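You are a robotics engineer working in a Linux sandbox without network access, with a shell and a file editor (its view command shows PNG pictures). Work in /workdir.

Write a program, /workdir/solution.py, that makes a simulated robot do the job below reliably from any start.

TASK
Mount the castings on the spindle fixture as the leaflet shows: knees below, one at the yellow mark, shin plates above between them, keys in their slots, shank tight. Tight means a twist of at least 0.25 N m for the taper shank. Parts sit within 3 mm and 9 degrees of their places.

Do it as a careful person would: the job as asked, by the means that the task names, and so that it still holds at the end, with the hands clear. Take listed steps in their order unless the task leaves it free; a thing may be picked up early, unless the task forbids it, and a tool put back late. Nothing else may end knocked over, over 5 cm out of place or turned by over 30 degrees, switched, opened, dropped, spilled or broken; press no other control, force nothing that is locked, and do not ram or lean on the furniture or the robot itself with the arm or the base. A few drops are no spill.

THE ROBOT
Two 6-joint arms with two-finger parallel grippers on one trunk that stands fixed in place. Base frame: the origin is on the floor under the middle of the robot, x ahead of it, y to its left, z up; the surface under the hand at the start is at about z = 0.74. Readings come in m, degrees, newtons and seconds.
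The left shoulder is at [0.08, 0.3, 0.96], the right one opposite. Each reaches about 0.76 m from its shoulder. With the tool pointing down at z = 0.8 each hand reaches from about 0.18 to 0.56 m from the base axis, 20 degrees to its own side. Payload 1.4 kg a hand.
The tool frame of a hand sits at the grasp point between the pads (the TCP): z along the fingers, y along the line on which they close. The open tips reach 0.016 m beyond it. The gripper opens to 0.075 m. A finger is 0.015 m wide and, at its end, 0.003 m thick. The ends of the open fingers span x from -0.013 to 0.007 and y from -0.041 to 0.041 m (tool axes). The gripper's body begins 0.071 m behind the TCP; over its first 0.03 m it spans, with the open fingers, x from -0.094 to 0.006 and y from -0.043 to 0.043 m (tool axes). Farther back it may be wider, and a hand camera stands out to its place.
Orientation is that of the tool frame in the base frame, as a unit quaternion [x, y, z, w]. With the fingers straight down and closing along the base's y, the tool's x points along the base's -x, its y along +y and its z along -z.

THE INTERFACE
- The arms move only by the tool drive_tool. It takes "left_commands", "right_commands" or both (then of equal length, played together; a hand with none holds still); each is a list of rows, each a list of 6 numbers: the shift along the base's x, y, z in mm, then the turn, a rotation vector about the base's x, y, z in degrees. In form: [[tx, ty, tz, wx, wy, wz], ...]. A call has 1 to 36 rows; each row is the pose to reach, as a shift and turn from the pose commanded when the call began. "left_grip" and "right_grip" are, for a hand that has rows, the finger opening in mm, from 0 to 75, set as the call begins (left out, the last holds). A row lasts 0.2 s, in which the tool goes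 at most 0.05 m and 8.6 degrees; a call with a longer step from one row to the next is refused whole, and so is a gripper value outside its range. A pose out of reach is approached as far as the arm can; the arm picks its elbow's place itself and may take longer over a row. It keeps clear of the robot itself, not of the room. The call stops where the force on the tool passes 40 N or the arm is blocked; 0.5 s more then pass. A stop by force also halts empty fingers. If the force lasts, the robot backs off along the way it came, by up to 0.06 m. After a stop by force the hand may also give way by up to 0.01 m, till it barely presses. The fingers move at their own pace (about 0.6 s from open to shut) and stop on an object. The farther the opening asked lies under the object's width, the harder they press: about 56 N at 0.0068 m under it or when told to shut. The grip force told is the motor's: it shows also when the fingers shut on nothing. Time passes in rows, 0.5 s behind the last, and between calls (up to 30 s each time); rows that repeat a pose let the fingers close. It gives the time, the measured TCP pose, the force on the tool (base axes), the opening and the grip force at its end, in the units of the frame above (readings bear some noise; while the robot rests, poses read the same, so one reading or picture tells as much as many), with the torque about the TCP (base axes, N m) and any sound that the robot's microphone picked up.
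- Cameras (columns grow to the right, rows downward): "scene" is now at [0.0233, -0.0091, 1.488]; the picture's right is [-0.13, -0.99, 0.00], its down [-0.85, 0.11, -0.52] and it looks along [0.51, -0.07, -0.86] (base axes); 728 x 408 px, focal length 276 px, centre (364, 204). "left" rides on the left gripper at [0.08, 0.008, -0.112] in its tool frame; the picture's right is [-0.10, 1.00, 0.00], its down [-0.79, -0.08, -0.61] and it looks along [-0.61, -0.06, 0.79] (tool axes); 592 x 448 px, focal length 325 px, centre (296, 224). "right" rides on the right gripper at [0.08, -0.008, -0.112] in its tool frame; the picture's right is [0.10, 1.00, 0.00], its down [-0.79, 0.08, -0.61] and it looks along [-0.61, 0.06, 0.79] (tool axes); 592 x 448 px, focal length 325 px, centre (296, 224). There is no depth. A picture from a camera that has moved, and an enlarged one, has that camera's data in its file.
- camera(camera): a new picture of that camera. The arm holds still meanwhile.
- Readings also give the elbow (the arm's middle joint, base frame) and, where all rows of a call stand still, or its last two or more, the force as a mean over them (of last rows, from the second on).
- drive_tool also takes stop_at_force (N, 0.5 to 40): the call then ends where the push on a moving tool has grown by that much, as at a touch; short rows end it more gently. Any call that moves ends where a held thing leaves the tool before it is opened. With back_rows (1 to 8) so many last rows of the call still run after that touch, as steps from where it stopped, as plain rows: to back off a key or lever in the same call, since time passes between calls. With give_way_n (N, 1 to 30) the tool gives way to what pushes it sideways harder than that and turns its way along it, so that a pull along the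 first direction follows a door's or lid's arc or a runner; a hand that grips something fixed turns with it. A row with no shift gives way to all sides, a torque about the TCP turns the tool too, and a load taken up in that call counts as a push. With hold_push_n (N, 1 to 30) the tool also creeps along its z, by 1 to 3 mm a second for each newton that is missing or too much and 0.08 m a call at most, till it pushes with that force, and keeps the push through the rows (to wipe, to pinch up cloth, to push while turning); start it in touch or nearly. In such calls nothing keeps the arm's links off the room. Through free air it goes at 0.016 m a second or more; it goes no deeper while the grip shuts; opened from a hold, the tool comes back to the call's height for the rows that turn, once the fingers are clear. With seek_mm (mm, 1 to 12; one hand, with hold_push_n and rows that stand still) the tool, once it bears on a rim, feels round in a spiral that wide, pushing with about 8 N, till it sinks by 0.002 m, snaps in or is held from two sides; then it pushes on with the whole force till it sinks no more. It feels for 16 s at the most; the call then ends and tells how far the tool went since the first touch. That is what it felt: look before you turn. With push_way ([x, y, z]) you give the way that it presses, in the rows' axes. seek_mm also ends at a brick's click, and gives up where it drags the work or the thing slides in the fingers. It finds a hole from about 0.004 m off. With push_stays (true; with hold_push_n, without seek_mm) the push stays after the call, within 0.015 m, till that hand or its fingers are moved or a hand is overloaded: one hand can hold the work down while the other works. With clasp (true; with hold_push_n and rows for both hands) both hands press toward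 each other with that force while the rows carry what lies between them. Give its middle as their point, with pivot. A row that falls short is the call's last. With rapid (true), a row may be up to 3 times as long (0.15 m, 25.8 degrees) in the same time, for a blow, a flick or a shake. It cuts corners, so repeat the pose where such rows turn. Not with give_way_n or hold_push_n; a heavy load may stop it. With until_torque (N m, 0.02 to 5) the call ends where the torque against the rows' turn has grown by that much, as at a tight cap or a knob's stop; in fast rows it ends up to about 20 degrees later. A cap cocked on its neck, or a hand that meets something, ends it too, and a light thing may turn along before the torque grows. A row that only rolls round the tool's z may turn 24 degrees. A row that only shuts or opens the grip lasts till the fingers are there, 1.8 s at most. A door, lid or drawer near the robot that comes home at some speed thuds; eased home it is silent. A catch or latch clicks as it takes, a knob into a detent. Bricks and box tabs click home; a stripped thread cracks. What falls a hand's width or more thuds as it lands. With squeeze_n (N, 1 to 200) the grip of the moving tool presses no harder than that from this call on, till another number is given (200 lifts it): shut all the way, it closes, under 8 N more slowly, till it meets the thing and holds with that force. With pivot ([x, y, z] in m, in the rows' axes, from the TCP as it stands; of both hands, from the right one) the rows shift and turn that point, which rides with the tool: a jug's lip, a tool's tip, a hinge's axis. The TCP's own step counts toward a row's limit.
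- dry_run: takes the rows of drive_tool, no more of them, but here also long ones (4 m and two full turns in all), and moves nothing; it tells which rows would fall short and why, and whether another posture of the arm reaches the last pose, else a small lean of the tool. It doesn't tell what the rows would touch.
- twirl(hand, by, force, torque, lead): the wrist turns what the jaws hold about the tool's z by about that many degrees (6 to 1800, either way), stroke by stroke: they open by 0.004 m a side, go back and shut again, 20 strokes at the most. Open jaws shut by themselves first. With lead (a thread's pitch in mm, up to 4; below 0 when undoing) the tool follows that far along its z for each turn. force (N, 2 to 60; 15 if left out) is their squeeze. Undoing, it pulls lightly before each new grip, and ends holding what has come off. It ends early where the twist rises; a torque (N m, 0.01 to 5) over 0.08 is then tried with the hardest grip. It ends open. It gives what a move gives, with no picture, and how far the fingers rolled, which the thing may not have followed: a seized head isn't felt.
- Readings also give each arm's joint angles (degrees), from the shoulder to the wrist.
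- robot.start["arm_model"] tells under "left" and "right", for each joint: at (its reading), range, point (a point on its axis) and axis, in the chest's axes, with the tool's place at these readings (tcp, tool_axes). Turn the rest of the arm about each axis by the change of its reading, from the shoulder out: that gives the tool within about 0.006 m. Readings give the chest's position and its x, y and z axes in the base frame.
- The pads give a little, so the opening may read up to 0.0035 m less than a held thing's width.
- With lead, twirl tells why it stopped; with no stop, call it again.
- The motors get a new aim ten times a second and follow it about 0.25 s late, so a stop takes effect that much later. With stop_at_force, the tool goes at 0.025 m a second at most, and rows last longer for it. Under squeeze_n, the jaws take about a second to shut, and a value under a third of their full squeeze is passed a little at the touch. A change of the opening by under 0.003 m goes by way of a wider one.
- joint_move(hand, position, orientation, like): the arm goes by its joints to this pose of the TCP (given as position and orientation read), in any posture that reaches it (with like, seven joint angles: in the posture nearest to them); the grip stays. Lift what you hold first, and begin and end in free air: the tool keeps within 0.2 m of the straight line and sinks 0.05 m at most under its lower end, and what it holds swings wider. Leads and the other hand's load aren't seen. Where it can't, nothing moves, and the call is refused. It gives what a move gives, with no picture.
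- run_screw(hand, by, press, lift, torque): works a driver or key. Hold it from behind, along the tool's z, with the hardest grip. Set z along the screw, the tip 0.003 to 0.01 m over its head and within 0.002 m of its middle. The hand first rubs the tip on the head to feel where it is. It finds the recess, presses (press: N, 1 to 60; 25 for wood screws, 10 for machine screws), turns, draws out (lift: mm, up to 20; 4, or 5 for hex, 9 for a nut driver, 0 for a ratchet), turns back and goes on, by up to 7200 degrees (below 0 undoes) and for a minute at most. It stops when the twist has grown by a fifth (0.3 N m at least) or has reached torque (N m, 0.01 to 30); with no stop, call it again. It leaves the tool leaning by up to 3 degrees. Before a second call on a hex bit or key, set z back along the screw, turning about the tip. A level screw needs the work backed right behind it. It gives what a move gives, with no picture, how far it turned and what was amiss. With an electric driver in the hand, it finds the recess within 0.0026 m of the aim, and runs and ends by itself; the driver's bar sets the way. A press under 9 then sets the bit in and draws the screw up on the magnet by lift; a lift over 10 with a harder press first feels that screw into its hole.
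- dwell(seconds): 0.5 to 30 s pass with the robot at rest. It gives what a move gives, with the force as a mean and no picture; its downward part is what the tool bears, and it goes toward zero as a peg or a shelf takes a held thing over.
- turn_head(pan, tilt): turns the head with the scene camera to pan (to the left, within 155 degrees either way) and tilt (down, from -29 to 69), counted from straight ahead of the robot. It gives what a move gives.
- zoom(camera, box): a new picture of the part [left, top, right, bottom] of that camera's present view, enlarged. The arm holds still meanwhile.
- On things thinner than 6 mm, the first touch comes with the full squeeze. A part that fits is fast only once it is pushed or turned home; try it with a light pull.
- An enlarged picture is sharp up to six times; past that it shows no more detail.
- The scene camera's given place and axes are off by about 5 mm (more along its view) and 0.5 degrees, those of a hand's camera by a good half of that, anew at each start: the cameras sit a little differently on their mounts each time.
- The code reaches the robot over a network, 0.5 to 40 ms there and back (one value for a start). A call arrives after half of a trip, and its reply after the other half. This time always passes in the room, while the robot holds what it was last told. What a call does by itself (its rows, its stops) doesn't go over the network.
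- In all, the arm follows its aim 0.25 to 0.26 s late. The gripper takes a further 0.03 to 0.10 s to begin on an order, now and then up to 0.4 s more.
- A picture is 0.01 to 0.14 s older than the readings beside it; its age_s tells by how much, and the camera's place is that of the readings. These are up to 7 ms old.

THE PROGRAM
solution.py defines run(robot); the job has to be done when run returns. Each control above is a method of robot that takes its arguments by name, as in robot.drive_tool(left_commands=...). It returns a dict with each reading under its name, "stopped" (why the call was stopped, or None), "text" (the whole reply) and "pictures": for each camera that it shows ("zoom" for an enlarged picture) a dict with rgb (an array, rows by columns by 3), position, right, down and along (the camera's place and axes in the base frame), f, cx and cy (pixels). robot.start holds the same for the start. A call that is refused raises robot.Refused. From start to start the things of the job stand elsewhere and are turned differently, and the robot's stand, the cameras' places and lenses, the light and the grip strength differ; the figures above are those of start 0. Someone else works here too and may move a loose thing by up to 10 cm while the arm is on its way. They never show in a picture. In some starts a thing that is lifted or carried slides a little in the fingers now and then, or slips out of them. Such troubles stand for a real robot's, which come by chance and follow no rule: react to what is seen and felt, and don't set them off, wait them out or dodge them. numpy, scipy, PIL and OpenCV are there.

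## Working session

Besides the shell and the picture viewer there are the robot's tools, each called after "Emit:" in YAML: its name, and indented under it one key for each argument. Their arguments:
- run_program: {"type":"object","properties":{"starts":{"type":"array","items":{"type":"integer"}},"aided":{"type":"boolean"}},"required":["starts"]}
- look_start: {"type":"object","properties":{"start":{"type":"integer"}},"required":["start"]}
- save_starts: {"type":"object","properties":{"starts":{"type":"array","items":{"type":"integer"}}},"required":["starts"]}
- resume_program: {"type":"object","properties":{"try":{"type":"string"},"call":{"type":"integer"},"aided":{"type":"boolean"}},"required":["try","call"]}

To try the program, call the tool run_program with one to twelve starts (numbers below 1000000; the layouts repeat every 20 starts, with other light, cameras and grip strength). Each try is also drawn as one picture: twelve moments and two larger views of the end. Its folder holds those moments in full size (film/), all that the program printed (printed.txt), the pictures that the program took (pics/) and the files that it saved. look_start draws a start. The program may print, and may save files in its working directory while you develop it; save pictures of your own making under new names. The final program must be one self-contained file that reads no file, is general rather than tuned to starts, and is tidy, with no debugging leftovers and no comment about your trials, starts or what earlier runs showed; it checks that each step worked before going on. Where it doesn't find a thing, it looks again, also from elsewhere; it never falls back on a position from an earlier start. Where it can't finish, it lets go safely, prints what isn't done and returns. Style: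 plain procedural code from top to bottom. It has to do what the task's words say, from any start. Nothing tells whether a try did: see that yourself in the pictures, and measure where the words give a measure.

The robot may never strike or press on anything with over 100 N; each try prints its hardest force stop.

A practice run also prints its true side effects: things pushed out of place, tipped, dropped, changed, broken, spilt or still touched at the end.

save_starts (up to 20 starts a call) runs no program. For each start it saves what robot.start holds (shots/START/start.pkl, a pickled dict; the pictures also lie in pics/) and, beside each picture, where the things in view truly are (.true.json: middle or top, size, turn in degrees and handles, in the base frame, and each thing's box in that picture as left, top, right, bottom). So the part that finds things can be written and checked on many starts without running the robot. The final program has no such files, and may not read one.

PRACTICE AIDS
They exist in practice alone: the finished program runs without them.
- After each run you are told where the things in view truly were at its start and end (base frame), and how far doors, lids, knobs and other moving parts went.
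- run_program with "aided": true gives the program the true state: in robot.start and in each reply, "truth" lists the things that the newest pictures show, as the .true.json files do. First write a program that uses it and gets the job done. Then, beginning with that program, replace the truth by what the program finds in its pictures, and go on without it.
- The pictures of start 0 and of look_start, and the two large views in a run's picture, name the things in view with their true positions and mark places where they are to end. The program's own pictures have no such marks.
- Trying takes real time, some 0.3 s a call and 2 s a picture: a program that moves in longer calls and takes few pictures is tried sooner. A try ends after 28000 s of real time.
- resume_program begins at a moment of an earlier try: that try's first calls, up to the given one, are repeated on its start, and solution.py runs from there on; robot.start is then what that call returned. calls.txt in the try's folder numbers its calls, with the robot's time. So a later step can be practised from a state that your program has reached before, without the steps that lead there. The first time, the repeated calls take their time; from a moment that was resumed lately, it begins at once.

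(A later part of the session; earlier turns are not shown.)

```bash
cd /workdir && cat src/00_head.py src/10_geom.py src/20_kin.py src/40_parts.py src/45_hand.py
```

```text
import functools
import itertools

import cv2
import numpy as np
from scipy.linalg import block_diag
from scipy.spatial import cKDTree
from scipy.spatial.transform import Rotation

RAD = np.pi / 180
X, Y, Z = np.eye(3)
HANDS = ("left", "right")
TABLE = 740.0

PARTS = []      # what has been found, the fixture first: each with its kind and its pose T
STACK = []      # the parts that are mounted, in the order of the leaflet
CLUTTER = []    # points on the other things that stand on the table
ARMS = {}       # for each hand: its readings, its command, and what is known of its errors


# ---------------------------------------------------------------- poses (4 x 4 matrices, mm)

def rot(vector):
    return cv2.Rodrigues(np.asarray(vector, float))[0]


def rotvec(R):
    return Rotation.from_matrix(R[..., :3, :3]).as_rotvec()


def pose(p=(0, 0, 0), R=None):
    T = np.eye(4)
    T[:3, 3] = p
    if R is not None:
        T[:3, :3] = R
    return T


def turn(axis, degrees, p=(0, 0, 0)):
    return pose(p, rot(np.asarray(axis) * degrees * RAD))


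def inv(T):
    return pose(-T[:3, :3].T @ T[:3, 3], T[:3, :3].T)


def apply(T, points):
    return np.asarray(points) @ T[:3, :3].T + T[:3, 3]


def shifted(T, by):
    return pose(T[:3, 3] + by, T[:3, :3])


def norm(v):
    return np.linalg.norm(v, axis=-1)


def unit(v):
    return v / np.maximum(norm(v), 1e-9)[..., None]
# ---------------------------------------------------------------- the arms' kinematics

UPPER_ARM, FOREARM, FOREARM_KINK = 264.0, np.hypot(245, 60), np.arctan2(60, 245)
SHOULDER_OUT, WRIST, TOOL = 20.0, 74.0, np.array([44.0, 0.0, 166.3])
ROOT = {"left": np.array([60.0, 300.0, 960.0]), "right": np.array([60.0, -300.0, 960.0])}
SIDE = {"left": -1, "right": 1}
LIMITS = np.array([[-148, 173], [-88, 118], [2, 175], [-88, 88], [2, 178], [-118, 118]]) * RAD


def links(hand, q):
    """The frames of the six joints and of the tool."""
    s = SIDE[hand]
    steps = (pose(ROOT[hand], rot(Z * s * q[0])), pose(X * SHOULDER_OUT, rot(Y * q[1])),
             pose(Z * UPPER_ARM, rot(Y * q[2])), pose((-60, 0, 245), rot(Y * q[3])),
             pose(Z * WRIST, rot(X * s * (q[4] - np.pi / 2))), pose(R=rot(Z * s * q[5])), pose(TOOL))
    return list(itertools.accumulate(steps, np.matmul))


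def forward(hand, q):
    return links(hand, q)[-1]


def inverse(hand, T):
    """Joint angles for tool poses, and by how many degrees they stay inside the arm's range."""
    s, R = SIDE[hand], T[..., :3, :3]
    w = T[..., :3, 3] - R @ TOOL - ROOT[hand]
    pan = np.arctan2(w[..., 1], w[..., 0])
    c, n = np.cos(pan)[..., None], np.sin(pan)[..., None]
    ahead, aside = c * R[..., 0, :] + n * R[..., 1, :], c * R[..., 1, :] - n * R[..., 0, :]
    pitch = np.arctan2(ahead[..., 2], R[..., 2, 2]) % (2 * np.pi)
    swing = np.arcsin(np.clip(-aside[..., 2], -1, 1))
    roll = np.arctan2(aside[..., 0], aside[..., 1])
    out = np.hypot(w[..., 0], w[..., 1]) - SHOULDER_OUT - WRIST * np.sin(pitch)
    up = w[..., 2] - WRIST * np.cos(pitch)
    bend = np.arccos(np.clip((out ** 2 + up ** 2 - UPPER_ARM ** 2 - FOREARM ** 2) / (2 * UPPER_ARM * FOREARM), -1, 1))
    lift = np.arctan2(out, up) - np.arctan2(FOREARM * np.sin(bend), UPPER_ARM + FOREARM * np.cos(bend))
    elbow = bend + FOREARM_KINK
    q = np.stack([s * pan, lift, elbow, pitch - lift - elbow, np.pi / 2 + s * swing, s * roll], -1)
    room = np.minimum(q - LIMITS[:, 0], LIMITS[:, 1] - q).min(-1)
    return q, np.minimum(room / RAD - 3, (bend / RAD - 14) / 2)


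def arm_line(hand, T):
    """Points along the arm from the wrist to the elbow, for tool poses."""
    q = inverse(hand, T)[0]
    pan, lift, pitch = SIDE[hand] * q[..., :1], q[..., 1:2], q[..., 1:4].sum(-1, keepdims=True)
    out = np.cos(pan) * X + np.sin(pan) * Y
    elbow = ROOT[hand] + out * (SHOULDER_OUT + UPPER_ARM * np.sin(lift)) + Z * UPPER_ARM * np.cos(lift)
    wrist = T[..., :3, 3] - T[..., :3, :3] @ TOOL
    hinge = wrist - WRIST * (out * np.sin(pitch) + Z * np.cos(pitch))
    return np.stack([wrist, (wrist + hinge) / 2, *np.linspace(hinge, elbow, 7)], -2)


# ---------------------------------------------------------------- the parts (mm, origin in the middle of the underside)

def ring(inner, outer, height, chamfer):
    return [lathe([(inner, 0), (outer - chamfer, 0), (outer, chamfer), (outer, height - chamfer),
                   (outer - chamfer, height), (inner, height), (inner, 0)])]


def fixture_pieces():
    heads = [lathe([(5.2, 10), (5.2, 11.2), (0, 11.2)], 12) + (x, y, 0) for x in (-70.2, 70.2) for y in (-70.2, 70.2)]
    return [box((-85, -85, 1), (85, 85, 9.8)), *heads,
            lathe([(63, 9.8), (62, 9.8), (62, 21.2), (19.9, 21.2), (19.9, 28), (0, 28)], 48),
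            lathe([(10, 28), (9.24, 28), (9.24, 158), (6.3, 163.3), (0, 163.3)], 6),
            lathe([(4.6, 163.3), (4.6, 191.2), (4, 192.2), (0, 192.2)], 16)]


def tray_pieces():
    cup = lathe([(13.7, 8), (12.7, 8), (12.7, 23), (5.6, 23), (5.6, 8)], 20)
    return [box((-80, -128, 0), (80, 128, 8)), *(cup + (x, y, 0) for x, y, _ in CUPS)]


def deck_pieces():
    arm = box((15, -8.9, 0), (55.5, 8.9, 13.5))
    pocket = block([(0, 0, 0), (13.85, 16.47, 0), (13.85, 16.47, 17.5), (10.5, 12.85, 17.5), (10.5, 12.85, 3.8), (0, 0, 3.8)])
    return [lathe([(9.53, 0), (20.96, 0), (20.96, 25), (9.53, 25), (9.53, 0)], 6),
            *(apply(turn(Z, a), piece) for a in (0, 120, 240) for piece in (arm, pocket + X * POCKET_RADIUS))]


def bush_pieces():
    slot, floor = 2.38, 27.9
    angles = np.linspace(1, -1, 7) * np.arccos(slot / 5.86)
    bore = 5.86 * np.c_[np.cos(angles), -np.sin(angles)]
    wall = np.array([(slot, -12), (9.5, -12), (9.5, -4), (9.5, 0), (9.5, 4), (9.5, 12), (slot, 12)])
    halves = [np.c_[points[[0, *range(7), 6]], [min(z, floor)] + [z] * 7 + [min(z, floor)]] for points, z in
              ((wall * 0, 0), (wall, 0), (wall, floor), (wall, 34), (bore, 34), (bore, floor), (bore, 10), (bore * 0, 10))]
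    return [loft([np.r_[half, half * (-1, -1, 1)] for half in halves])]


def stem_pieces(top):
    key = lathe([(0, -8.7), (1.6, -8.7), (1.6, 8.7), (0, 8.7)], 10)
    return [lathe([(0, 0), (3.5, 0), (5, 1.5), *top], 16), apply(turn(X, 90, (0, 0, 18.3)), key)]


def knee_pieces():
    """A shell that is round outside and boxed inside, with its notch towards +x, on a keyed stem."""
    s = np.array([0, 0.12, 0.4, 0.7, 1, 1.25, 1.5, 1.75, 2, 2.25, 2.5, 2.93, 3, 3.25, 3.5, 3.75, 4, 4.4, 4.8, 5])
    inner = np.c_[np.interp(s, range(6), [-18.4, -18.4, -7.8, 6.5, 20, 20]), np.interp(s, range(6), [-11.3, 5.8, 17, 17, 7.5, -6])]
    thickness = (24 - norm(inner)) * np.r_[0.52, np.ones(18), 0.63]
    widths, notches = [14.8, 18.5, 24.4] + [25.3] * 15 + [24.4, 16.1], [0] * 12 + [7.2] + [6.2] * 5 + [8.25, 11.1]
    sections = []
    for p, t, width, notch, groove in zip(inner, thickness, widths, notches, np.minimum(2 * s, 2)):
        drop = np.r_[t * np.array([0.9, 0.21, 0.04]) if notch else groove * np.array([1, 0.9, 0.5]), t * np.array([0, 0.02, 0.15, 0.9, 1, 1])]
        x, z = (p + unit(p) * (t - drop)[:, None]).T
        sections.append(np.c_[x, notch + (width - notch) * np.array([0, 0.08, 0.25, 0.55, 0.78, 0.93, 1, 1, 0]), z + 42])
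    first, last = (np.where([1, 0, 1], section[-1], section) for section in (sections[0], sections[-1]))
    half = loft([first, *sections, last])
    half = half[(half[..., 1] > 0).any(1)]
    return [half[:, ::-1], half * (1, -1, 1), *stem_pieces([(5, 60)])]


def shin_pieces():
    """A plate with its notch towards +x, on a keyed stem."""
    r = np.array([13.1, 14.25, 15.8, 19.8, 23.9, 25.6, 27.3, 28.6, 29.6, 29.5, 28.9, 27.6, 25.9, 24, 22.1, 20.65, 19.5, 18.75, 18.5])
    r, a = np.r_[r, r[-2:0:-1]], np.arange(36) * 10 * RAD
    edge = np.c_[r * np.cos(a) - 0.95, r * np.sin(a)]
    rim = edge - 2 * unit(np.roll(edge, -1, 0) - np.roll(edge, 1, 0))[:, ::-1] * (1, -1)
    layers = ((edge * 0, 39.7), (edge, 39.7), (edge, 44), (rim, 44), (rim, 42.8), (rim * 0, 42.8))
    return [loft([np.c_[points, np.full(36, z)] for points, z in layers]), *stem_pieces([(5, 28.5), (6.8, 39.7)])]


POCKET_RADIUS = 69.0
CUPS = [(x, y, 8) for x in (-40, 40) for y in (-85, 0, 85)]
MARK = np.array([-76.0, 0, 10])
SHAPES = dict(fixture=solid(fixture_pieces(), 1.6), tray=solid(tray_pieces(), 2), deck=solid(deck_pieces()),
              bush=solid(bush_pieces(), 0.8), knee=solid(knee_pieces(), 1, 180), shin=solid(shin_pieces(), 0.8),
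              spacer=solid(ring(10.4, 14, 65, 0), 0.8), collar=solid(ring(10.3, 21, 22, 0), 0.8),
              flange=solid(ring(5.8, 27, 11, 0), 0.8),
              shank=solid([lathe([(5.4, 0), (20.7, 0), (20.7, 19.5), (18.3, 20), (16.3, 50), (12.5, 50), (12.5, 22), (5.4, 22), (5.4, 0)])], 0.8))
COUNT = dict(fixture=1, tray=1, deck=2, flange=1, shank=1, collar=1, spacer=1, shin=3, knee=3, bush=6)
WEIGHT = dict(deck=1.3, flange=0.6, shank=0.8, collar=0.3, spacer=0.4, shin=0.4, knee=0.8, bush=0.3)
CASTINGS = ("knee", "shin")


def symmetries(kind):
    """The motions that leave a part as it is."""
    count = dict(fixture=1, tray=2, deck=3, bush=2, knee=1, shin=1).get(kind, 24)
    turns = np.array([turn(Z, 360 * k / count) for k in range(count)])
    flip = turn(X, 180, 2 * SHAPES[kind]["middle"])
    return np.r_[turns, flip @ turns] if kind in ("spacer", "collar", "flange") else turns


def things(parts):
    return [(SHAPES[part["kind"]], part["T"]) for part in parts]


def middle(part):
    return apply(part["T"], SHAPES[part["kind"]]["middle"])


def apart_from(*parts):
    return [other for other in PARTS if not any(other is part for part in parts)]


# ---------------------------------------------------------------- the gripper (tool axes) and the room it needs

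def finger_piece():
    stations = ((-68, 5.8, -94, 23.5, 3), (-54, 5.9, -94, 23.5, 3), (-50, 6, -75, 23.3, 3), (-29, 6.2, -44, 14.25, 1.8),
                (-13, 6.35, -30, 7.3, 1), (-2, 6.5, -19.5, 5.2, 0.1), (13, 6.65, -6, 2.4, 0), (16, 4.6, -4, 0.8, 0))
    rings = [[(front, thick, z), (back, thick, z), (back, inner, z), (front, 0, z)] for z, front, back, thick, inner in stations]
    return loft([[np.mean(rings[0], 0)] * 4, *rings, [np.mean(rings[-1], 0)] * 4])


FINGERS = solid([finger_piece()]), solid([(finger_piece() * (1, -1, 1))[:, ::-1]])
PALM = solid([box((-94, -43, -86), (6, 43, -68)), box((-92, -14, -108), (-70, 14, -85)),
              lathe([(0, -150), (28, -150), (28, -86)], 12) - (44, 0, 0)], 3)
CAMERA = solid([apply(turn(Y, -38, (84, 0, -117)), box((-14, -20, -14), (14, 20, 14))),
                apply(turn(Y, -8, (30, 0, -125)), box((-50, -8, -5), (50, 8, 5)))], 3)
FINGER_POINTS = np.r_[thinned(FINGERS[0]["skin"][FINGERS[0]["skin"][:, 2] > -20], 6), thinned(FINGERS[0]["skin"], 16)]
BODY_POINTS = np.r_[thinned(PALM["skin"], 17), thinned(CAMERA["skin"], 13)]
ARM_RADIUS = 40
BALL = ARM_RADIUS * unit(np.random.default_rng(0).normal(size=(60, 3)))
STAND = np.concatenate([list(itertools.product(range(-2, 179, 10), range(-440, 441, 10), [852])),
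                        *(centre + 68 * unit(np.random.default_rng(k).normal(size=(250, 3))) for k, centre in enumerate(
                            [(60, y, z) for y in (-300, 300) for z in (900, 940, 980)] + [(-70, 0, z) for z in range(900, 1400, 70)]))])


def gripper_things(T, opening):
    return [(FINGERS[0], T @ pose(Y * opening / 2)), (FINGERS[1], T @ pose(-Y * opening / 2)), (PALM, T)]


def placed(T, points):
    return points @ T[..., :3, :3].swapaxes(-1, -2) + T[..., None, :3, 3]


def finger_points(opening):
    points = FINGER_POINTS + Y * np.asarray(opening)[..., None, None] / 2
    return np.concatenate([points, points * (1, -1, 1)], -2)


def arm_points(hand, T, opening):
    return np.r_[apply(T, np.r_[finger_points(opening), BODY_POINTS]), (arm_line(hand, T)[:, None] + BALL).reshape(-1, 3)]


def obstacles(parts, *more):
    return cKDTree(np.concatenate([*(apply(T, shape["skin"]) for shape, T in things(parts)), STAND, *CLUTTER, *more]), balanced_tree=False)


def gap(points, tree, most):
    """How far each set of points keeps from the obstacles and the table."""
    return np.minimum(tree.query(points, distance_upper_bound=most)[0].min(-1), np.minimum(points[..., 2].min(-1) - TABLE + 4, most))


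def clearances(hand, T, fingers, tree, most=20):
    """The gaps that the fingers and the rest of the arm keep, for tool poses."""
    arm = gap(arm_line(hand, T), tree, ARM_RADIUS + most) - ARM_RADIUS
    return gap(placed(T, fingers), tree, most), np.minimum(gap(placed(T, BODY_POINTS), tree, most), arm)
```

```bash
cd /workdir && cat src/30_mesh.py src/50_vision.py src/55_find.py
```

```text
# ---------------------------------------------------------------- shapes

def loft(rings):
    """Triangles that join closed rings of equally many points."""
    a = np.asarray(rings, float)
    b = np.roll(a, -1, 1)
    return np.concatenate([np.stack([a[:-1], b[:-1], b[1:]], 2), np.stack([a[:-1], b[1:], a[1:]], 2)]).reshape(-1, 3, 3)


def lathe(profile, sides=32, phase=0):
    a = np.arange(sides) * 2 * np.pi / sides + phase * RAD
    return loft([np.c_[r * np.cos(a), r * np.sin(a), np.full(sides, z)] for r, z in profile])


def block(profile):
    return loft([[(x, y, z), (-x, y, z), (-x, -y, z), (x, -y, z)] for x, y, z in profile])


def box(low, high):
    x, y, z = np.subtract(high, low) / 2
    return block([(0, 0, -z), (x, y, -z), (x, y, z), (0, 0, z)]) + np.add(low, high) / 2


def thinned(points, step):
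    return points[np.unique(np.floor(points / step), axis=0, return_index=True)[1]]


def solid(pieces, step=1.2, crease=38):
    """A shape: its triangles, points on its skin, and points on its edges with the two faces that meet there."""
    faces = np.concatenate(pieces)
    normal = np.cross(faces[:, 1] - faces[:, 0], faces[:, 2] - faces[:, 0])
    real, random = norm(normal) > 1e-6, np.random.default_rng(0)
    patches = np.repeat(faces, np.ceil(norm(normal) / 5).astype(int), 0)
    skin = np.einsum("ij,ijk->ik", random.dirichlet((1, 1, 1), len(patches)), patches)
    faces, normal = faces[real], unit(normal[real])
    corners, index = np.unique(faces.reshape(-1, 3).round(4) + 0.0, axis=0, return_inverse=True)
    index = index.reshape(-1, 3)
    sides = np.sort(np.stack([index, np.roll(index, -1, 1)], 2).reshape(-1, 2), 1)
    order = np.lexsort(sides.T)
    twin = np.flatnonzero((sides[order[1:]] == sides[order[:-1]]).all(1))
    one, other = normal[order[twin] // 3], normal[order[twin + 1] // 3]
    a, b = corners[sides[order[twin]].T]
    flat = (one * other).sum(1)
    sharp = flat < np.cos(crease * RAD)
    count = np.floor(norm(b - a) / step + random.random(len(a))).astype(int) * (flat < 0.99999)
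    edge = np.repeat(np.arange(len(a)), count)
    along = (np.arange(len(edge)) - (np.cumsum(count) - count)[edge] + 0.5) / count[edge]
    middle = (corners.min(0) + corners.max(0)) / 2
    return dict(faces=faces, normal=normal, corners=corners, middle=middle, radius=norm(corners - middle).max(),
                points=a[edge] + (b - a)[edge] * along[:, None], way=unit(b - a)[edge],
                one=one[edge], other=other[edge], sharp=sharp[edge], skin=thinned(np.r_[corners, skin], 3))
# ---------------------------------------------------------------- matching shapes to pictures

def project(view, points):
    c = apply(inv(view["T"]), points)
    return view["centre"] + view["f"] * c[..., :2] / np.maximum(c[..., 2:], 1)


def inside(view, pixels, margin=3):
    return ((pixels > margin) & (pixels < np.array(view["rgb"].shape[1::-1]) - 1 - margin)).all(-1)


def hidden(eye, points, things):
    """Which points lie behind one of the things, each a shape and its pose."""
    out = np.zeros(len(points), bool)
    for shape, T in things:
        e = apply(inv(T), eye)
        rays, to_middle = (points - eye) @ T[:3, :3], shape["middle"] - e
        reach = norm(rays)
        ahead = np.clip(rays @ to_middle / reach, 0, reach)
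        near = np.flatnonzero(~out & (norm(rays * (ahead / reach)[:, None] - to_middle) < shape["radius"]))
        if len(near):
            faces = shape["faces"] - e
            cones = np.linalg.inv(faces[(faces[:, 0] * shape["normal"]).sum(1) < -0.01]).astype("f4")
            rays = (rays * (1 - 0.7 / reach)[:, None])[near].astype("f4")
            a, b, c = (rays @ cones[:, :, k].T for k in range(3))
            out[near] = ((np.minimum(np.minimum(a, b), c) > 1e-4) & (a + b + c > 1)).any(1)
    return out


def outline(view, things, others=(), most=700):
    """Points and directions of those edges of the things that show in the view."""
    eye, points, ways = view["T"][:3, 3], [], []
    for shape, T in things:
        rays = apply(inv(T), eye) - shape["points"]
        one, other = np.einsum("ij,ij->i", rays, shape["one"]) > 0, np.einsum("ij,ij->i", rays, shape["other"]) > 0
        shows = (one != other) | (shape["sharp"] & one)
        points.append(apply(T, shape["points"][shows]))
        ways.append(shape["way"][shows] @ T[:3, :3].T)
    points, ways = np.concatenate(points), np.concatenate(ways)
    keep = np.flatnonzero(inside(view, project(view, points)) & (abs((unit(points - eye) * ways).sum(1)) < 0.97))
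    keep = np.random.default_rng(0).permutation(keep)[:most * 2]
    keep = keep[~hidden(eye, points[keep], [*things, *others])][:most]
    return points[keep], ways[keep]


def across(view, points, ways):
    """Pixels of edge points, and the unit normals of their edges in the picture."""
    pixels = project(view, points)
    return pixels, unit(project(view, points + 0.1 * ways) - pixels)[..., ::-1] * (1, -1)


def reduced(view, level):
    """The view at half its size for each level, with its gradients."""
    if level not in view["levels"]:
        rgb = np.sqrt(view["rgb"].astype("f4") + 10) * 21
        for _ in range(level):
            rgb = cv2.pyrDown(rgb)
        rgb = cv2.GaussianBlur(rgb, (0, 0), 0.5 if level else 0.9)
        gx, gy = cv2.Scharr(rgb, -1, 1, 0) / 32, cv2.Scharr(rgb, -1, 0, 1) / 32
        best = (gx ** 2 + gy ** 2).argmax(2)[..., None]
        slope = np.concatenate([np.take_along_axis(g, best, 2) for g in (gx, gy)], 2)
        view["levels"][level] = dict(rgb=rgb, slope=slope, f=view["f"] / 2 ** level, centre=view["centre"] / 2 ** level)
    view["levels"][level].update(T=view["T"], hands=view["hands"])
    return view["levels"][level]


def level_for(view, point, mm_a_pixel):
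    return int(np.clip(np.round(np.log2(mm_a_pixel * view["f"] / norm(point - view["T"][:3, 3]))), 0, 3))


def edge_offsets(view, pixels, normals, span):
    """How far along each normal the picture has edges, and how clear these are."""
    steps = np.arange(-span - 3, span + 4)
    at = (pixels[:, None] + normals[:, None] * steps[:, None]).astype("f4")
    tangent = (normals[:, None, ::-1] * (1.5, -1.5)).astype("f4")
    g = sum(cv2.remap(view["slope"], at + k * tangent, None, cv2.INTER_LINEAR) for k in (-1, 0, 1)) / 3
    m = abs((g * normals[:, None]).sum(2))
    left, mid, right = m[:, 2:-4], m[:, 3:-3], m[:, 4:-2]
    rise = np.maximum(mid - np.minimum(m[:, :-6], m[:, 6:]) - 0.3, 0)
    peak = (mid > left) & (mid >= right) & (mid > 0.92 * norm(g[:, 3:-3]))
    offsets = steps[3:-3] + peak * 0.5 * (right - left) / np.maximum(2 * mid - left - right, 1e-6)
    return offsets, peak * rise / (rise + 0.8)


def moved(D, things):
    return [(shape, D @ T) for shape, T in things]


def about(centre, change):
    """The motion that shifts the centre by change[:3] and turns about it by change[3:]."""
    R = rot(change[3:])
    return pose(centre + change[:3] - R @ centre, R)


def spread(side, up, lean, twist):
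    return np.diag([side, side, up, lean * RAD, lean * RAD, twist * RAD])


def align(views, things, doubt, others=(), centre=None, scales=(0.8, 0.35, 0.15), first=np.zeros(6)):
    """Moves the things as one, within the doubt, until their edges lie on those of the views.

    Gives the motion, the share of the edges that were found, and how firmly they fix the motion.
    Outlines may look a little swollen or shrunk: that is a seventh unknown beside the motion."""
    centre = apply(things[-1][1], things[-1][0]["middle"]) if centre is None else centre
    doubt = block_diag(doubt, 0.25)
    amount, share, firm = np.r_[first, 0], 0.0, np.zeros((7, 7))
    for scale in scales:
        change, found = doubt[:6] @ amount, []
        for full in views:
            view = reduced(full, level_for(full, centre, scale))
            points, ways = outline(view, moved(about(centre, change), things), [*others, *view["hands"]])
            if len(points) > 8:
                pixels, normals = across(view, points, ways)
                pull = np.stack([((project(view, points + 0.01 * e) - pixels) * normals).sum(1) * 100 for e in (X, Y, Z)], 1)
                trust = 1 / (0.3 ** 2 + (0.12 * norm(pull)) ** 2) / max(len(points) / 40, 4)
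                arms = points - centre - change[:3]
                found.append((np.c_[pull, np.cross(arms, pull), (arms * pull).sum(1) / norm(points.std(0))], trust,
                              *edge_offsets(view, pixels, normals, 5)))
        if not found:
            break
        J, trust, offsets, clear = map(np.concatenate, zip(*found))
        A, first = J @ doubt, amount
        for width in (2.5, 2.0, 1.6, 1.3, 1.0, 1.0, 0.8, 0.8, 0.8):
            votes = clear * np.exp(-0.5 * ((offsets - (A @ (amount - first))[:, None]) / width) ** 2)
            total = votes.sum(1) + 1e-9
            weight = trust * total / (total + 0.15)
            aim = (votes * offsets).sum(1) / total + A @ first
            amount = np.linalg.solve((A.T * weight) @ A + np.eye(len(amount)), A.T @ (weight * aim))
        share = (clear * np.exp(-0.5 * ((offsets - (A @ (amount - first))[:, None]) / 1.3) ** 2)).max(1).mean()
        firm = (J.T * weight) @ J
    return about(centre, doubt[:6] @ amount), share, (firm - np.outer(firm[6], firm[6]) / (firm[6, 6] + 16))[:6, :6]


def edge_maps(view):
    """For eight directions, how near each pixel is to an edge of that direction."""
    if "maps" not in view:
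        gx, gy = view["slope"][..., 0], view["slope"][..., 1]
        size = np.hypot(gx, gy)
        rise = np.maximum(size - 0.7 * cv2.morphologyEx(size, cv2.MORPH_OPEN, np.ones((5, 5))) - 0.3, 0)
        clear = (cv2.Canny((gx * 20).astype("i2"), (gy * 20).astype("i2"), 12, 24, L2gradient=True) > 0) * rise / (rise + 1.2)
        angle = np.arctan2(gy, gx) * 8 / np.pi
        maps = []
        for k in range(8):
            ridge = (clear * (abs((angle - k + 4) % 8 - 4) < 0.95)).astype("f4")
            rings = [cv2.dilate(ridge, cv2.getStructuringElement(cv2.MORPH_ELLIPSE, (n, n))) for n in (3, 5)]
            maps.append(0.2 * ridge + 0.4 * rings[0] + 0.4 * rings[1])
        view["maps"] = np.pad(maps, ((0, 0), (1, 1), (1, 1)))
    return view["maps"]


def edge_scores(view, points, ways, shifts):
    """The share of the edge points that the view shows, for each of the shifts in space."""
    maps = edge_maps(view)
    pixels, normals = across(view, points, ways)
    k = np.round(np.arctan2(normals[:, 1], normals[:, 0]) * 8 / np.pi).astype(int) % 8
    p, s = apply(inv(view["T"]), points).astype("f4"), (shifts @ view["T"][:3, :3]).astype("f4")
    depth = np.maximum(p[:, 2] + s[:, 2:], 1) / np.float32(view["f"])
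    u, v = (np.clip((p[:, i] + s[:, i:i + 1]) / depth + np.float32(view["centre"][i] + 1.5), 0, maps.shape[2 - i] - 1).astype("i4")
            for i in (0, 1))
    return maps[k, v, u].mean(1)


def grid(reach, step, axes=(X, Y)):
    k = np.arange(-int(reach / step), int(reach / step) + 1) * step
    shifts = np.stack(np.meshgrid(k, k), -1).reshape(-1, 2)
    return shifts[norm(shifts) <= reach] @ np.array(axes)


def search(view, things, reach, others=(), level=False):
    """The shift, across the view or level, that best lays the things on the view's edges, and its score."""
    points, ways = outline(view, things, others, 120 if level else 400)
    if len(points) < 12:
        return np.eye(4), 0.0
    ray = points.mean(0) - view["T"][:3, 3]
    right = unit(np.cross(view["T"][:3, 1], ray))
    shifts = grid(reach, 1.5 * norm(ray) / view["f"], (X, Y) if level else (right, np.cross(unit(ray), right)))
    scores = edge_scores(view, points, ways, shifts)
    best = np.argmax(scores * (1 - 0.12 * (norm(shifts) / reach) ** 2))
    return pose(shifts[best]), scores[best]
# ---------------------------------------------------------------- finding the parts on the table

def on_level(view, pixels, z):
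    """Where the rays through the pixels come down to the height z."""
    rays = np.c_[(pixels - view["centre"]) / view["f"], np.ones(len(pixels))] @ view["T"][:3, :3].T
    return view["T"][:3, 3] + rays * (z - view["T"][2, 3]) / rays[:, 2:]


def stitched(tiles):
    """Two rows of three enlargements as one view, with their exposures evened out."""
    def join(a, b):
        return np.concatenate([a, b * np.median(a[-2:].sum(0) / (b[:2].sum(0) + 0.1), 0)])
    rows = [functools.reduce(join, [tile["rgb"].astype("f4").swapaxes(0, 1) for tile in tiles[k:k + 3]]).swapaxes(0, 1) for k in (0, 3)]
    return dict(tiles[0], rgb=join(*rows), levels={})


def covered(view, parts, grow):
    """The pixels that the parts account for: all of a small part, the edges of one that may bear others."""
    mask = np.zeros(view["rgb"].shape[:2], "u1")
    for shape, T in things(parts) + view["hands"]:
        if shape is SHAPES["tray"] or shape is SHAPES["fixture"]:
            mask[tuple(project(view, outline(view, [(shape, T)], (), 3000)[0]).round().astype(int).T[::-1])] = 1
        else:
            for face in project(view, apply(T, shape["faces"])).round().astype("i4"):
                cv2.fillConvexPoly(mask, face, 1)
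    return cv2.dilate(mask, np.ones((grow, grow))) > 0


def patches(view, kind, known):
    """Patches of the kind's colour, or else of edges, that the known parts don't account for."""
    red, green, blue = cv2.split(view["rgb"] / np.median(view["rgb"][::8, ::8], (0, 1)))
    yellow = np.minimum(red, green) > 1.15 * blue
    mask = dict(fixture=yellow, tray=red > 1.25 * green, deck=blue > 1.12 * red).get(kind, norm(view["slope"]) > 6)
    mask = cv2.morphologyEx((mask & ~covered(view, known, 5)).astype("u1"), cv2.MORPH_CLOSE, np.ones((9, 9)))
    count, labels, stats, _ = cv2.connectedComponentsWithStats(mask)
    solid_mask = cv2.morphologyEx(mask, cv2.MORPH_OPEN, np.ones((3, 3))) > 0
    found = []
    for k in np.flatnonzero(stats[1:, 4] > 25) + 1:
        patch = labels == k
        foreign = patch[[0, -1]].any() or (patch & yellow).sum() > 300
        found.append((np.argwhere(patch & solid_mask)[:, ::-1], foreign))
    return found


def spots(full, kind, known):
    """Places within reach where a part of this kind may be, and whether something foreign shows there."""
    view, shape, found = reduced(full, 1), SHAPES[kind], []
    for pixels, foreign in patches(view, kind, known):
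        points = on_level(view, pixels, TABLE + (MARK if kind == "fixture" else shape["middle"])[2])
        points = points[(points[:, 0] > 215) & (points[:, 0] < 800) & (abs(points[:, 1]) < 750)]
        while len(points) > 25:
            centre = points[points[:, 0].argmin()]
            for _ in range(4):
                near = norm(points - centre) < (shape["radius"] + 8 if kind in ("tray", "deck") else 30)
                centre = points[near].mean(0)
            if near.sum() > (300 if kind in ("tray", "deck") else 30):
                found.append((near.sum() * np.linalg.eigvalsh(np.cov(points[near].T))[1], centre, foreign))
            points = points[~near]
    return [spot[1:] for spot in sorted(found, key=lambda spot: -spot[0])]


def resting(kind, R, spot, known):
    """The pose of a part that is turned by R and rests with its middle over the spot."""
    ground = TABLE
    for part in known:
        half, top = dict(fixture=((85, 85), 10), tray=((80, 128), 8)).get(part["kind"], ((0, 0), 0))
        if (abs(apply(inv(part["T"]), spot)[:2]) < half).all():
            ground = TABLE + top
    shape = SHAPES[kind]
    return pose((*(spot - R @ shape["middle"])[:2], ground - (shape["corners"] @ R[2]).min()), R)


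def attitudes(kind, fallen):
    """The ways in which a part may be turned: upright, or else lying in any other way."""
    step = dict(fixture=8, tray=5, deck=6).get(kind, 15)
    if not fallen:
        return [rot(Z * a * RAD) for a in range(0, 360 // len(symmetries(kind)), step)]
    if kind in ("knee", "shin"):
        ups = [(lean, way) for lean in range(40, 181, 20) for way in np.linspace(0, 360, int(18 * np.sin(lean * RAD)) + 2)[1:]]
    else:
        ups = dict(bush=[(90, 0), (90, 90), (180, 0)], deck=[(180, 0)], shank=[(90, 0), (180, 0)]).get(kind, [(90, 0)])
    return [rot(Z * a * RAD) @ rot(Y * lean * RAD) @ rot(Z * way * RAD) for lean, way in ups for a in range(0, 360, step)]


def likeness(full, part, share, known):
    """The share of a part's edges that were found, less where its shade or its place speak against it."""
    view = reduced(full, 1)
    points = outline(view, things([part]), (), 200)[0]
    free = ~hidden(view["T"][:3, 3], points, things(known) + view["hands"])
    if free.sum() < 15 or any(norm(middle(part) - middle(other)) < 18 for other in known if other["kind"] != "tray"):
        return 0.0
    u, v = project(view, 0.75 * points[free] + 0.25 * points[free].mean(0)).round().astype(int).T
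    shade = np.percentile(view["rgb"][v, u, 1], 70) / np.median(view["rgb"][::8, ::8, 1])
    return share * min(1, 0.4 + 1.2 * free.mean()) - 0.25 * (part["kind"] == "bush" and shade < 1.1)


def matches(views, kind, places, known, turns):
    """Parts of this kind as they fit the views near the places, the best first."""
    shape, others = SHAPES[kind], things(known)
    large, fits = shape["radius"] > 60, []
    for view in views:
        coarse = reduced(view, level_for(view, places[0], 2.6 if large else 1.3))
        coarse = dict(coarse, maps=np.where(np.pad(covered(coarse, known, 3), 1), np.float32(0.3), edge_maps(coarse)))
        trials = []
        for spot in places:
            here = []
            for R in turns:
                T = pose(spot - R @ MARK, R) if kind == "fixture" else resting(kind, R, spot, known)
                D, score = search(coarse, [(shape, T)], 40 if len(turns) < 100 else 28, level=True)
                here.append((score, D @ T))
            trials += sorted(here, key=lambda trial: -trial[0])[:2 + len(turns) // 50]
        for share, T in sorted(trials, key=lambda trial: -trial[0])[:30]:
            T = resting(kind, T[:3, :3], apply(T, shape["middle"]), [] if large else known)
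            doubt = spread(5, 1, 0.2, 10) if T[2, 2] > 0.99 and len(views) == 1 else spread(5, 5, 12, 12)
            for used, scales in (([view], (2.6 if large else 1.3, 1.3)), (views, (2.6, 1.3)[len(views) == 1:] + (0.7, 0.7))):
                D, share, _ = align(used, [(shape, T)], doubt, others, scales=scales)
                T = D @ T
            fits.append(dict(kind=kind, T=T))
            fits[-1]["score"] = max(likeness(each, fits[-1], share, known) for each in views)
    return sorted(fits, key=lambda part: -part["score"])


def find(view, kind, count, known):
    """Up to so many more upright parts of this kind in the view."""
    found, sure = [], dict(tray=0.4).get(kind, 0.59)
    for foreign, enough in ((False, sure), (True, sure), (False, sure if kind == "knee" else 0.78 * sure)):
        places = [spot for spot, amid in spots(view, kind, known + found) if amid == foreign] if len(found) < count else []
        for part in matches([view], kind, places, known + found, attitudes(kind, False)) if places else ():
            if len(found) < count and part["score"] > enough and all(
                    norm(middle(part) - middle(other)) > 0.8 * SHAPES[kind]["radius"] for other in found):
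                found.append(part)
    return found


def clutter(full, known):
    """Points on the near sides of the foreign things at the back of the table."""
    view, feet = reduced(full, 1), [np.zeros((0, 3))]
    for pixels, foreign in patches(view, None, known):
        if foreign and len(pixels) > 800 and pixels[:, 1].mean() < len(view["rgb"]) / 2:
            lowest = pixels[::-1][np.unique(pixels[::-1, 0], return_index=True)[1]]
            feet.append(on_level(view, lowest[::3] - (0, 3), TABLE))
    return np.concatenate([foot + (0.15 * z, 0, z) for foot in feet for z in range(0, 200, 6)])
```

```bash
cd /workdir && cat src/60_plan.py src/65_arm.py
```

```text
# ---------------------------------------------------------------- choosing grasps, and stops on the way to change them

# Ways to hold a part: directions in which the tool may lean, a point of the part, its x and z on the pads,
# the part's width there, the height that the fingers stay above, and a cost.
STEM_HOLD = (range(0, 360, 45), (0, 0, 8), (0, 9), 10, None, 1)
HOLDS = dict(
    deck=[((0, 180), (33, 0, 6), (0, 11), 17.8, 1.5, 0), ((0, 180), (67, 0, 7), (0, 10), 33, 1.5, 1.5)],
    bush=[((0,), (0, 0, 26), (-1, 7), 24, 17.5, 0), ((90,), (0, 0, 26), (-1, 7), 19, 17.5, 0),
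          ((0,), (0, 0, 25), (0, 17), 24, None, 3), ((90,), (0, 0, 25), (0, 17), 19, None, 3),
          ((0,), (0, 0, 8), (0, 11), 24, None, 2), ((90,), (0, 0, 8), (0, 11), 19, None, 2)],
    knee=[((0, 180), (0, 0, 44), (-3, 13), 50.6, None, 0), ((90, 270), (0, 0, 42), (-8, -10), 48, None, 1), STEM_HOLD],
    shin=[((0, 180), (1.5, 0, 42), (-3, 4), 59, None, 0), ((90, 270), (-1, 0, 42), (-9, -12), 36.8, None, 0), STEM_HOLD],
    spacer=[((0,), (0, 0, 50), (-2, 4), 28, None, 0), ((0,), (0, 0, 45), (0, 9), 28, None, 1)],
    collar=[((0,), (0, 0, 11), (0, 9), 42, 4, 0)],
    flange=[((0,), (0, 0, 4), (3, 13), 54, 1.5, 0)],
    shank=[((0,), (0, 0, 10), (1, 10), 41.4, 5, 0)])
STOP_COST, HANDOVER_COST = 3.0, 7.0


@functools.cache
def grasps(kind):
    """Tool poses in the part's axes, with the width and the cost of each."""
    tree, found = cKDTree(SHAPES[kind]["skin"]), []
    for ways, point, (x, z), width, floor, cost in HOLDS[kind]:
        for way, lean in itertools.product(ways, [*range(-170, 20, 10), *range(20, 60, 5), *range(60, 181, 10)]):
            G = turn(Z, way, point) @ turn(Y, 180 - lean) @ pose((-x, 0, -z))
            if floor is not None and abs(lean) < 70:
                G = shifted(G, Z * max(floor - apply(G, FINGER_POINTS)[:, 2].min(), 0))
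            if tree.query(apply(G, np.r_[finger_points(width + 7), finger_points(width + 16), BODY_POINTS]))[0].min() > 2.5:
                found.append((G, width, cost))
    return tuple(map(np.array, zip(*found)))


def opening_for(width, twist=0):
    return np.minimum(width + 16 + 0.7 * abs(twist), 75)


def shortfall(value, least, ample):
    return np.where(value < least, np.inf, np.maximum((ample - value) / (ample - least), 0) ** 2)


def stroke_costs(hand, tools, openings, rise, tree):
    """How awkward it is to go straight down to each of the tool poses; infinite where it can't be done."""
    heights = [pose(Z * z) for z in np.linspace(0, rise, int(rise / 40) + 2 if rise else 1)]
    q, room = inverse(hand, tools)
    room = np.minimum(room, inverse(hand, heights[-1] @ tools)[1])
    costs = 4 * shortfall(room, 0, 12) + 0.3 * (q[:, 4] - np.pi / 2) ** 2 + 0.1 * q[:, 5] ** 2
    tight = np.where(placed(tools, BODY_POINTS[::8])[..., 2].min(1) < TABLE, np.inf, 0)
    for up in heights:
        k = np.flatnonzero(np.isfinite(costs + tight))
        fingers, body = clearances(hand, up @ tools[k], finger_points(openings[k]), tree)
        tight[k] = np.maximum(tight[k], 2 * shortfall(fingers, 2.5, 7) + 4 * shortfall(body, 6, 20))
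    return costs + tight


def access(kind, site, tree, twists=(0,)):
    """For each hand and grasp at a site: the least cost, the pose of the part to grasp it as, and the opening.

    A part that stands free may be grasped askew by one of the twists: the closing fingers turn it."""
    G, widths, _ = grasps(kind)
    centre = apply(site["T"], SHAPES[kind]["middle"])
    poses = np.concatenate([about(centre, np.r_[0, 0, 0, 0, 0, a * RAD]) @ site["T"] @ symmetries(kind) for a in twists])
    askew = np.repeat(twists, len(poses) // len(twists))[:, None]
    tools, openings = (poses[:, None] @ G).reshape(-1, 4, 4), opening_for(widths, askew)
    costs = np.array([stroke_costs(hand, tools, openings.ravel(), site["rise"], tree).reshape(len(poses), -1) for hand in HANDS])
    costs = costs + abs(askew) / 4
    best = costs.argmin(1)
    return costs.min(1), poses[best], openings[best, np.arange(len(G))]


def site_on(support, offset, depth, rise):
    """A place for a part on or in another: it goes in by the depth, and comes down from the height rise."""
    return dict(T=support["T"] @ offset, support=support, offset=offset, depth=depth, rise=rise)


def stops(part, others, tree):
    """Sites where the part can be left in order to grasp it anew."""
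    fixture = others[0]["T"][:3, 3]
    if part["kind"] in CASTINGS:
        holes = [(other, cup, 15) for other in others if other["kind"] == "tray" for cup in CUPS]
        holes += [(other, (0, 0, 17.3), 16.7) for other in others if other["kind"] == "bush" and other.get("mounted")]
        taken = np.array([middle(other) for other in others if other["kind"] in CASTINGS])
        free = [hole for hole in holes if norm(taken - apply(hole[0]["T"], hole[1]) - 25 * Z).min() > 58]
        return [site_on(support, turn(Z, a, point), depth, 45) for support, point, depth in free
                for a in range(0, 360, 30) if a % 180 or support["kind"] == "tray"]
    need = SHAPES[part["kind"]]["radius"] + 15
    places = grid(300, 20) + (fixture[0] - 120, 0, TABLE)
    places = places[(places[:, 0] > fixture[0] - 160) & (places[:, 0] < fixture[0] + 40)]
    room = np.minimum(tree.query(places + 8 * Z)[0], need + 40)
    merit = np.where(room > need, 3 * room - abs(places[:, 1]) - places[:, 0], -np.inf)
    sites = []
    while len(sites) < 12 and np.isfinite(merit.max()):
        place = places[merit.argmax()]
        merit[norm(places - place) < 70] = -np.inf
        sites += [dict(T=turn(Z, a, place), support=None, depth=0, rise=45) for a in (0, 45, 90, 135)]
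    return sites


def handovers(kind, held, tree):
    """The costs of each hand's grasps if the part comes from the other hand, with that hand's grasp and the part's pose."""
    G, widths, _ = grasps(kind)
    poses = [pose((350, 0, 1040), R) for R in Rotation.random(150, 0).as_matrix()]
    reach = np.array([[4 * shortfall(inverse(hand, T @ G)[1], 5, 20) for T in poses] for hand in HANDS])
    takers = placed(G, np.concatenate([finger_points(opening_for(widths)), np.tile(BODY_POINTS, (len(G), 1, 1))], 1))
    costs, ways = np.full(held.shape, np.inf), {}
    for giver, g in zip(*np.nonzero(held < held.min() + 3)):
        apart = np.full(len(G), np.inf)
        k = np.flatnonzero(G[:, :3, 2] @ G[g, :3, 2] < -0.15)
        giving = cKDTree(apply(G[g], np.r_[finger_points(opening_for(widths[g])), BODY_POINTS]))
        apart[k] = 3 * shortfall(giving.query(takers[k], distance_upper_bound=20)[0].min(1), 5, 20)
        total = held[giver, g] + reach[giver, :, g, None] + reach[1 - giver] + apart
        for j in np.flatnonzero(total.min(0) < costs[1 - giver]):
            costs[1 - giver, j], ways[1 - giver, j] = total[:, j].min(), (g, poses[total[:, j].argmin()])
    return costs + HANDOVER_COST, ways


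def next_move(part, goal, others, tree, direct):
    """The first move of the cheapest way to bring the part to the goal, or None."""
    kind = part["kind"]
    G, widths, grasp_costs = grasps(kind)
    twists = (0, -12, 12, -24, 24) if kind in ("bush", "knee") else (0,)
    held, starts, openings = access(kind, dict(T=part["T"], rise=45), tree, twists)
    held = held + grasp_costs + part.get("shun", 0)
    arrive, ends, _ = access(kind, goal, tree)
    options = [(arrive, ends, goal)]
    if not direct and np.isfinite(held).any():
        between = [(*access(kind, site, tree)[:2], site) for site in stops(part, others, tree)]
        for _ in range(3):
            onward = np.min([costs for costs, _, _ in options], 0) + grasp_costs
            options[1:] = [(costs + STOP_COST + (costs + onward).min(), poses, site) for costs, poses, site in between]
    onward, ways = np.array([costs for costs, _, _ in options]), {}
    total = held + onward
    if not direct and np.isfinite(held).any() and part["T"][2, 2] < 0.8:
        passed, passes = handovers(kind, held, tree)
        if (passed + grasp_costs + onward).min() < total.min():
            total, ways = passed + grasp_costs + onward, passes
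    if not np.isfinite(total).any():
        return None
    k, h, g = np.unravel_index(total.argmin(), total.shape)
    move = dict(cost=total.min(), part=part, site=options[k][2], end=options[k][1][h, g], placer=HANDS[h])
    if ways:
        move["handover"] = dict(G=G[g], width=widths[g], T=ways[h, g][1])
        h, g = 1 - h, ways[h, g][0]
    return dict(move, hand=HANDS[h], grasp=(h, g), G=G[g], width=widths[g], start=starts[h, g], opening=openings[h, g])


def best_move(kind, goal):
    """The cheapest next move of a loose part towards the goal. Parts that the growing stack would shut in go first."""
    loose = [part for part in PARTS if part["kind"] == kind and not part.get("mounted")]
    close = [norm(part["T"][:2, 3] - PARTS[0]["T"][:2, 3]) < 110 + SHAPES[kind]["radius"] for part in loose]
    moves = []
    for urgent, direct in itertools.product((True, False), repeat=2):
        for part in [part for part, is_close in zip(loose, close) if is_close == urgent]:
            others = apart_from(part)
            moves += filter(None, [next_move(part, goal, others, obstacles(others), direct)])
        if any(move["cost"] < (STOP_COST + 2 if direct else 12) for move in moves):
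            break
    return min(moves, key=lambda move: move["cost"], default=None)


# ---------------------------------------------------------------- where the hands truly are

# The unknown errors of an arm: offset, sag under gravity and backlash of each joint, the pose of its base,
# the place of its tool, and a small rest that changes from pose to pose.
OFFSET, SAG, BACKLASH, BASE, TIP, REST = slice(0, 6), slice(6, 12), slice(12, 18), slice(18, 24), slice(24, 27), slice(27, 33)
ERROR_SPREAD = np.r_[np.array([0.8, 0.6, 1, 2, 2, 2.5, 0, 0.15, 0.5, 0.5, 0.8, 0.4, 0.15, 0.04, 0.03, 0.04, 0.1, 0.1]) * RAD,
                     8, 8, 2, 0.2 * RAD, 0.2 * RAD, 0, 2, 2, 2, np.diag(spread(0.7, 0.7, 0.2, 0.2))]


def joint_terms(hand, q):
    """How each joint moves the tool, and the torque of the arm's weight on it."""
    frames, s = links(hand, q), SIDE[hand]
    axes = np.array([T[:3, :3] @ axis for T, axis in zip(frames, (Z * s, Y, Y, Y, X * s, Z * s))])
    p = np.array([T[:3, 3] for T in frames])
    centres = np.array([p[0], (p[1] + p[2]) / 2, (p[2] + p[3]) / 2, apply(frames[3], (0, 0, 55)), p[4], apply(frames[5], (5, 0, 75))])
    weights = np.array([0, 1.4, 1.0, 0.47, 0.4, 0.7]) * 9.81e-3
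    torque = [-weights[j:] @ (centres[j:] - p[j]) @ np.cross(Z, axes[j]) for j in range(6)]
    return np.c_[np.cross(axes, p[6] - p[:6]), axes].T, np.array(torque)


def true_pose(hand, T):
    """Where the tool is when it reads T."""
    arm, q = ARMS[hand], inverse(hand, T)[0]
    e = arm["error"]
    q = q + e[OFFSET] + e[SAG] * joint_terms(hand, q)[1] + e[BACKLASH] * arm["play"]
    T = about(ROOT[hand], e[BASE]) @ forward(hand, q) @ pose(e[TIP])
    return about(T[:3, 3], e[REST]) @ T


def joints_for(hand, T):
    """The joint readings at which the tool truly is at T, or as near as it gets."""
    arm = ARMS[hand]
    e = arm["error"]
    q = inverse(hand, inv(about(ROOT[hand], e[BASE])) @ about(T[:3, 3], -e[REST]) @ T @ pose(-e[TIP]))[0]
    q = q - e[OFFSET] - e[SAG] * joint_terms(hand, q)[1] - e[BACKLASH] * arm["play"]
    q[2] = max(q[2], FOREARM_KINK + 8 * RAD)
    return np.clip(q, *LIMITS.T)


def tool(hand):
    return true_pose(hand, ARMS[hand]["read"])


def error_effect(hand):
    """How each of the errors shifts and turns the tool where it is now."""
    arm, T = ARMS[hand], tool(hand)
    J, torque = joint_terms(hand, inverse(hand, T)[0])
    base = np.eye(6)
    base[:3, 3:] = np.cross(np.eye(3), T[:3, 3] - ROOT[hand]).T
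    return np.c_[J, J * torque, J * arm["play"], base, np.r_[T[:3, :3], np.zeros((3, 3))], np.eye(6)]


def difference(T, start):
    """The shift and the turn that lead from the start to T."""
    return np.r_[T[:3, 3] - start[:3, 3], rotvec(T[:3, :3] @ start[:3, :3].T)]


def changed(T, change):
    return about(T[:3, 3], change) @ T


def reading(reply, hand):
    return pose(np.array(reply[hand + "_position"]) * 1000, Rotation.from_quat(reply[hand + "_orientation"]).as_matrix())


def take_readings(reply, hand, path):
    """Notes where a hand got to along the path of commands; what it holds went with it."""
    arm, T = ARMS[hand], reading(reply, hand)
    q = inverse(hand, np.array([arm["read"], *path, T]))[0]
    q[1:-1] += q[-1] - q[-2]
    step = difference(T, arm["read"])
    for change in np.diff(q if norm(step[:3]) > 8 else q[[0, -1]], axis=0):
        arm["play"] = np.clip(arm["play"] - change / (0.3 * RAD), -1, 1)
    keep = np.ones(len(ERROR_SPREAD))
    keep[REST] = 0.95 * np.exp(-norm(step[:3]) / 200 - norm(step[3:]) / 0.7)
    arm["error"] = arm["error"] * keep
    arm["doubt"] = arm["doubt"] * np.outer(keep, keep) + np.diag((1 - keep ** 2 + 1e-5) * ERROR_SPREAD ** 2)
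    arm.update(read=T, opening=reply[hand + "_grip_width"] * 1000, twist=reply[hand + "_moment"][2])
    if arm["part"]:
        arm["part"]["T"] = tool(hand) @ arm["hold"]
        if arm["opening"] < 3:
            arm["part"]["lost"], arm["part"] = True, None


# ---------------------------------------------------------------- moving

STIFFNESS = np.array([80, 80, 80, 10, 10, 10]) * 1000.0
FRICTION = np.array([0.22, 0.2, 0.32, 0.32, 0.32, 0.3]) * RAD


def drive(robot, hand, commands, grip=None, **options):
    """Sends a hand along commanded poses. False if it was stopped."""
    arm, path = ARMS[hand], []
    for start, T in zip([arm["command"], *commands], commands):
        step = difference(T, start)
        count = int(max(norm(step[:3]) / 48, norm(step[3:]) / (8.4 * RAD))) + 1
        path += [changed(start, step * (k + 1) / count) for k in range(count)]
    if grip is not None:
        options[hand + "_grip"] = float(grip)
    for k in range(0, len(path), 36):
        rows = [(difference(T, arm["command"]) / (1, 1, 1, RAD, RAD, RAD)).tolist() for T in path[k:k + 36]]
        reply = robot.drive_tool(**{hand + "_commands": rows}, **options)
        take_readings(reply, hand, path[k:k + 36])
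        if reply["stopped"] or "out of reach" in reply["text"]:
            arm.update(command=arm["read"], aim=arm["read"], sent=inverse(hand, arm["read"])[0], lead=np.zeros(6))
            return False
        arm["command"] = path[k:k + 36][-1]
    return True


def paced(poses, pace):
    """Rows through the poses, at most so many mm apart, that start and end gently."""
    steps = np.array([difference(b, a) for a, b in zip(poses, poses[1:])])
    marks = np.r_[0, np.cumsum(np.maximum(norm(steps[:, :3]) / pace, norm(steps[:, 3:]) / (7.5 * RAD)) + 1e-6)]
    count = int(marks[-1] + 2.3)
    speeds = np.minimum(1, np.minimum(np.arange(count) + 1.5, np.arange(count, 0, -1)) / 2.5)
    at = np.interp(np.cumsum(speeds) / speeds.sum() * marks[-1], marks, np.arange(len(marks))) - 1e-9
    return [changed(poses[int(a)], steps[int(a)] * (a % 1)) for a in at]


def next_command(hand, T, press):
    """The command that brings the soft joints to the reading T: ahead of their friction, and bearing the held part.

    With press, the part is also pushed straight down at its middle by so many newtons."""
    arm, q = ARMS[hand], inverse(hand, T)[0]
    J, torque = joint_terms(hand, q)
    q = q + arm["trim"]
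    arm["lead"] = np.clip(arm["lead"] + (q - arm["sent"]) / (0.75 * FRICTION), -1, 1)
    arm.update(aim=T, sent=q)
    if arm["part"]:
        force = (WEIGHT[arm["part"]["kind"]] - press) * Z
        lever = T[:3, :3] @ apply(arm["hold"], SHAPES[arm["part"]["kind"]]["middle"] * Z)
        q = q + np.r_[force, np.cross(lever, force)] @ J / STIFFNESS
    return forward(hand, q + arm["lead"] * (FRICTION + abs(torque) * (0, 0.035 * RAD, 0, 0, 0, 0)))


def glide(robot, hand, poses, pace, grip=None, press=0, **options):
    """Takes the tool straight from pose to pose, by so many mm a row."""
    aims = paced([ARMS[hand]["aim"], *(forward(hand, joints_for(hand, T)) for T in poses)], pace)
    return drive(robot, hand, [next_command(hand, T, press) for T in aims], grip, **options)


def trim(hand, T, gain):
    """Learns from a miss of the pose T how far the joints trail their commands."""
    arm = ARMS[hand]
    miss = joints_for(hand, T) - joints_for(hand, tool(hand))
    arm["trim"] = np.clip(arm["trim"] + gain * np.clip(miss, -2 * RAD, 2 * RAD), -3 * RAD, 3 * RAD)


def settle(robot, hand, T, within, tries):
    """Corrects the tool until it is so near to T; its height counts for less."""
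    for _ in range(tries):
        if norm(difference(T, tool(hand))[:3] * (1, 1, 0.6)) > within:
            trim(hand, T, 0.7)
            glide(robot, hand, [T], 4)


def other(hand):
    return HANDS[hand == "left"]


def route(hand, T, opening):
    """Joint angles on a short way to T that keeps clear of everything, and by how much it fails to."""
    arm, start = ARMS[hand], tool(hand)
    tree = obstacles(apart_from(arm["part"]), arm_points(other(hand), tool(other(hand)), ARMS[other(hand)]["opening"]))
    probes = finger_points(max(opening, arm["opening"]))
    if arm["part"]:
        probes = np.r_[probes, apply(arm["hold"], thinned(SHAPES[arm["part"]["kind"]]["skin"], 9))]
    vias = [[np.clip(inverse(hand, shifted(end, up * Z - back * unit((end[:3, 3] - ROOT[hand]) * (1, 1, 0))))[0], *LIMITS.T)
             for up, back in ((0, 0), (35, 8), (80, 20), (150, 50), (230, 110), (30, 60), (90, 130))] for end in (start, T)]
    ways = [np.array([vias[0][0], a, b, vias[1][0]]) for a, b in itertools.product(*vias)]
    spans = [norm(np.diff(way, axis=0) * (450, 350, 300, 200, 170, 100)) for way in ways]
    best = (np.inf, None, None)
    for span, way in sorted(zip(spans, ways), key=lambda pair: pair[0].sum()):
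        if span.sum() < best[0]:
            q = np.concatenate([np.linspace(a, b, int(length / 25) + 2)[1:] for a, b, length in zip(way, way[1:], span)])
            tools = np.array([forward(hand, each) for each in [way[0], *q]])
            gaps = np.array(clearances(hand, tools, probes, tree, 25))
            wanted = np.minimum(*(gaps[:, [k]] + 0.3 * norm(tools[:, :3, 3] - tools[k, :3, 3]) for k in (0, -1)))
            lack = np.maximum(1 - (gaps + 1) / np.clip(wanted, 3, 25), 0)
            cost = span.sum() + 1500 * lack.max() ** 2 + 100 * (lack ** 2).sum()
            if cost < best[0]:
                best = (cost, tools[1:], lack.max())
    return best[1:]


def travel(robot, hand, T, grip=None):
    """Takes a hand through free air to T."""
    arm = ARMS[hand]
    arm["trim"] = arm["trim"] / 2
    for _ in range(3):
        way, lack = route(hand, T, grip or 0)
        log("travel", hand, T[:3, 3], "lack", lack)
        if glide(robot, hand, way, 24 if arm["part"] else 34, grip) or norm(difference(T, tool(hand))[:3]) < 25:
            break
```

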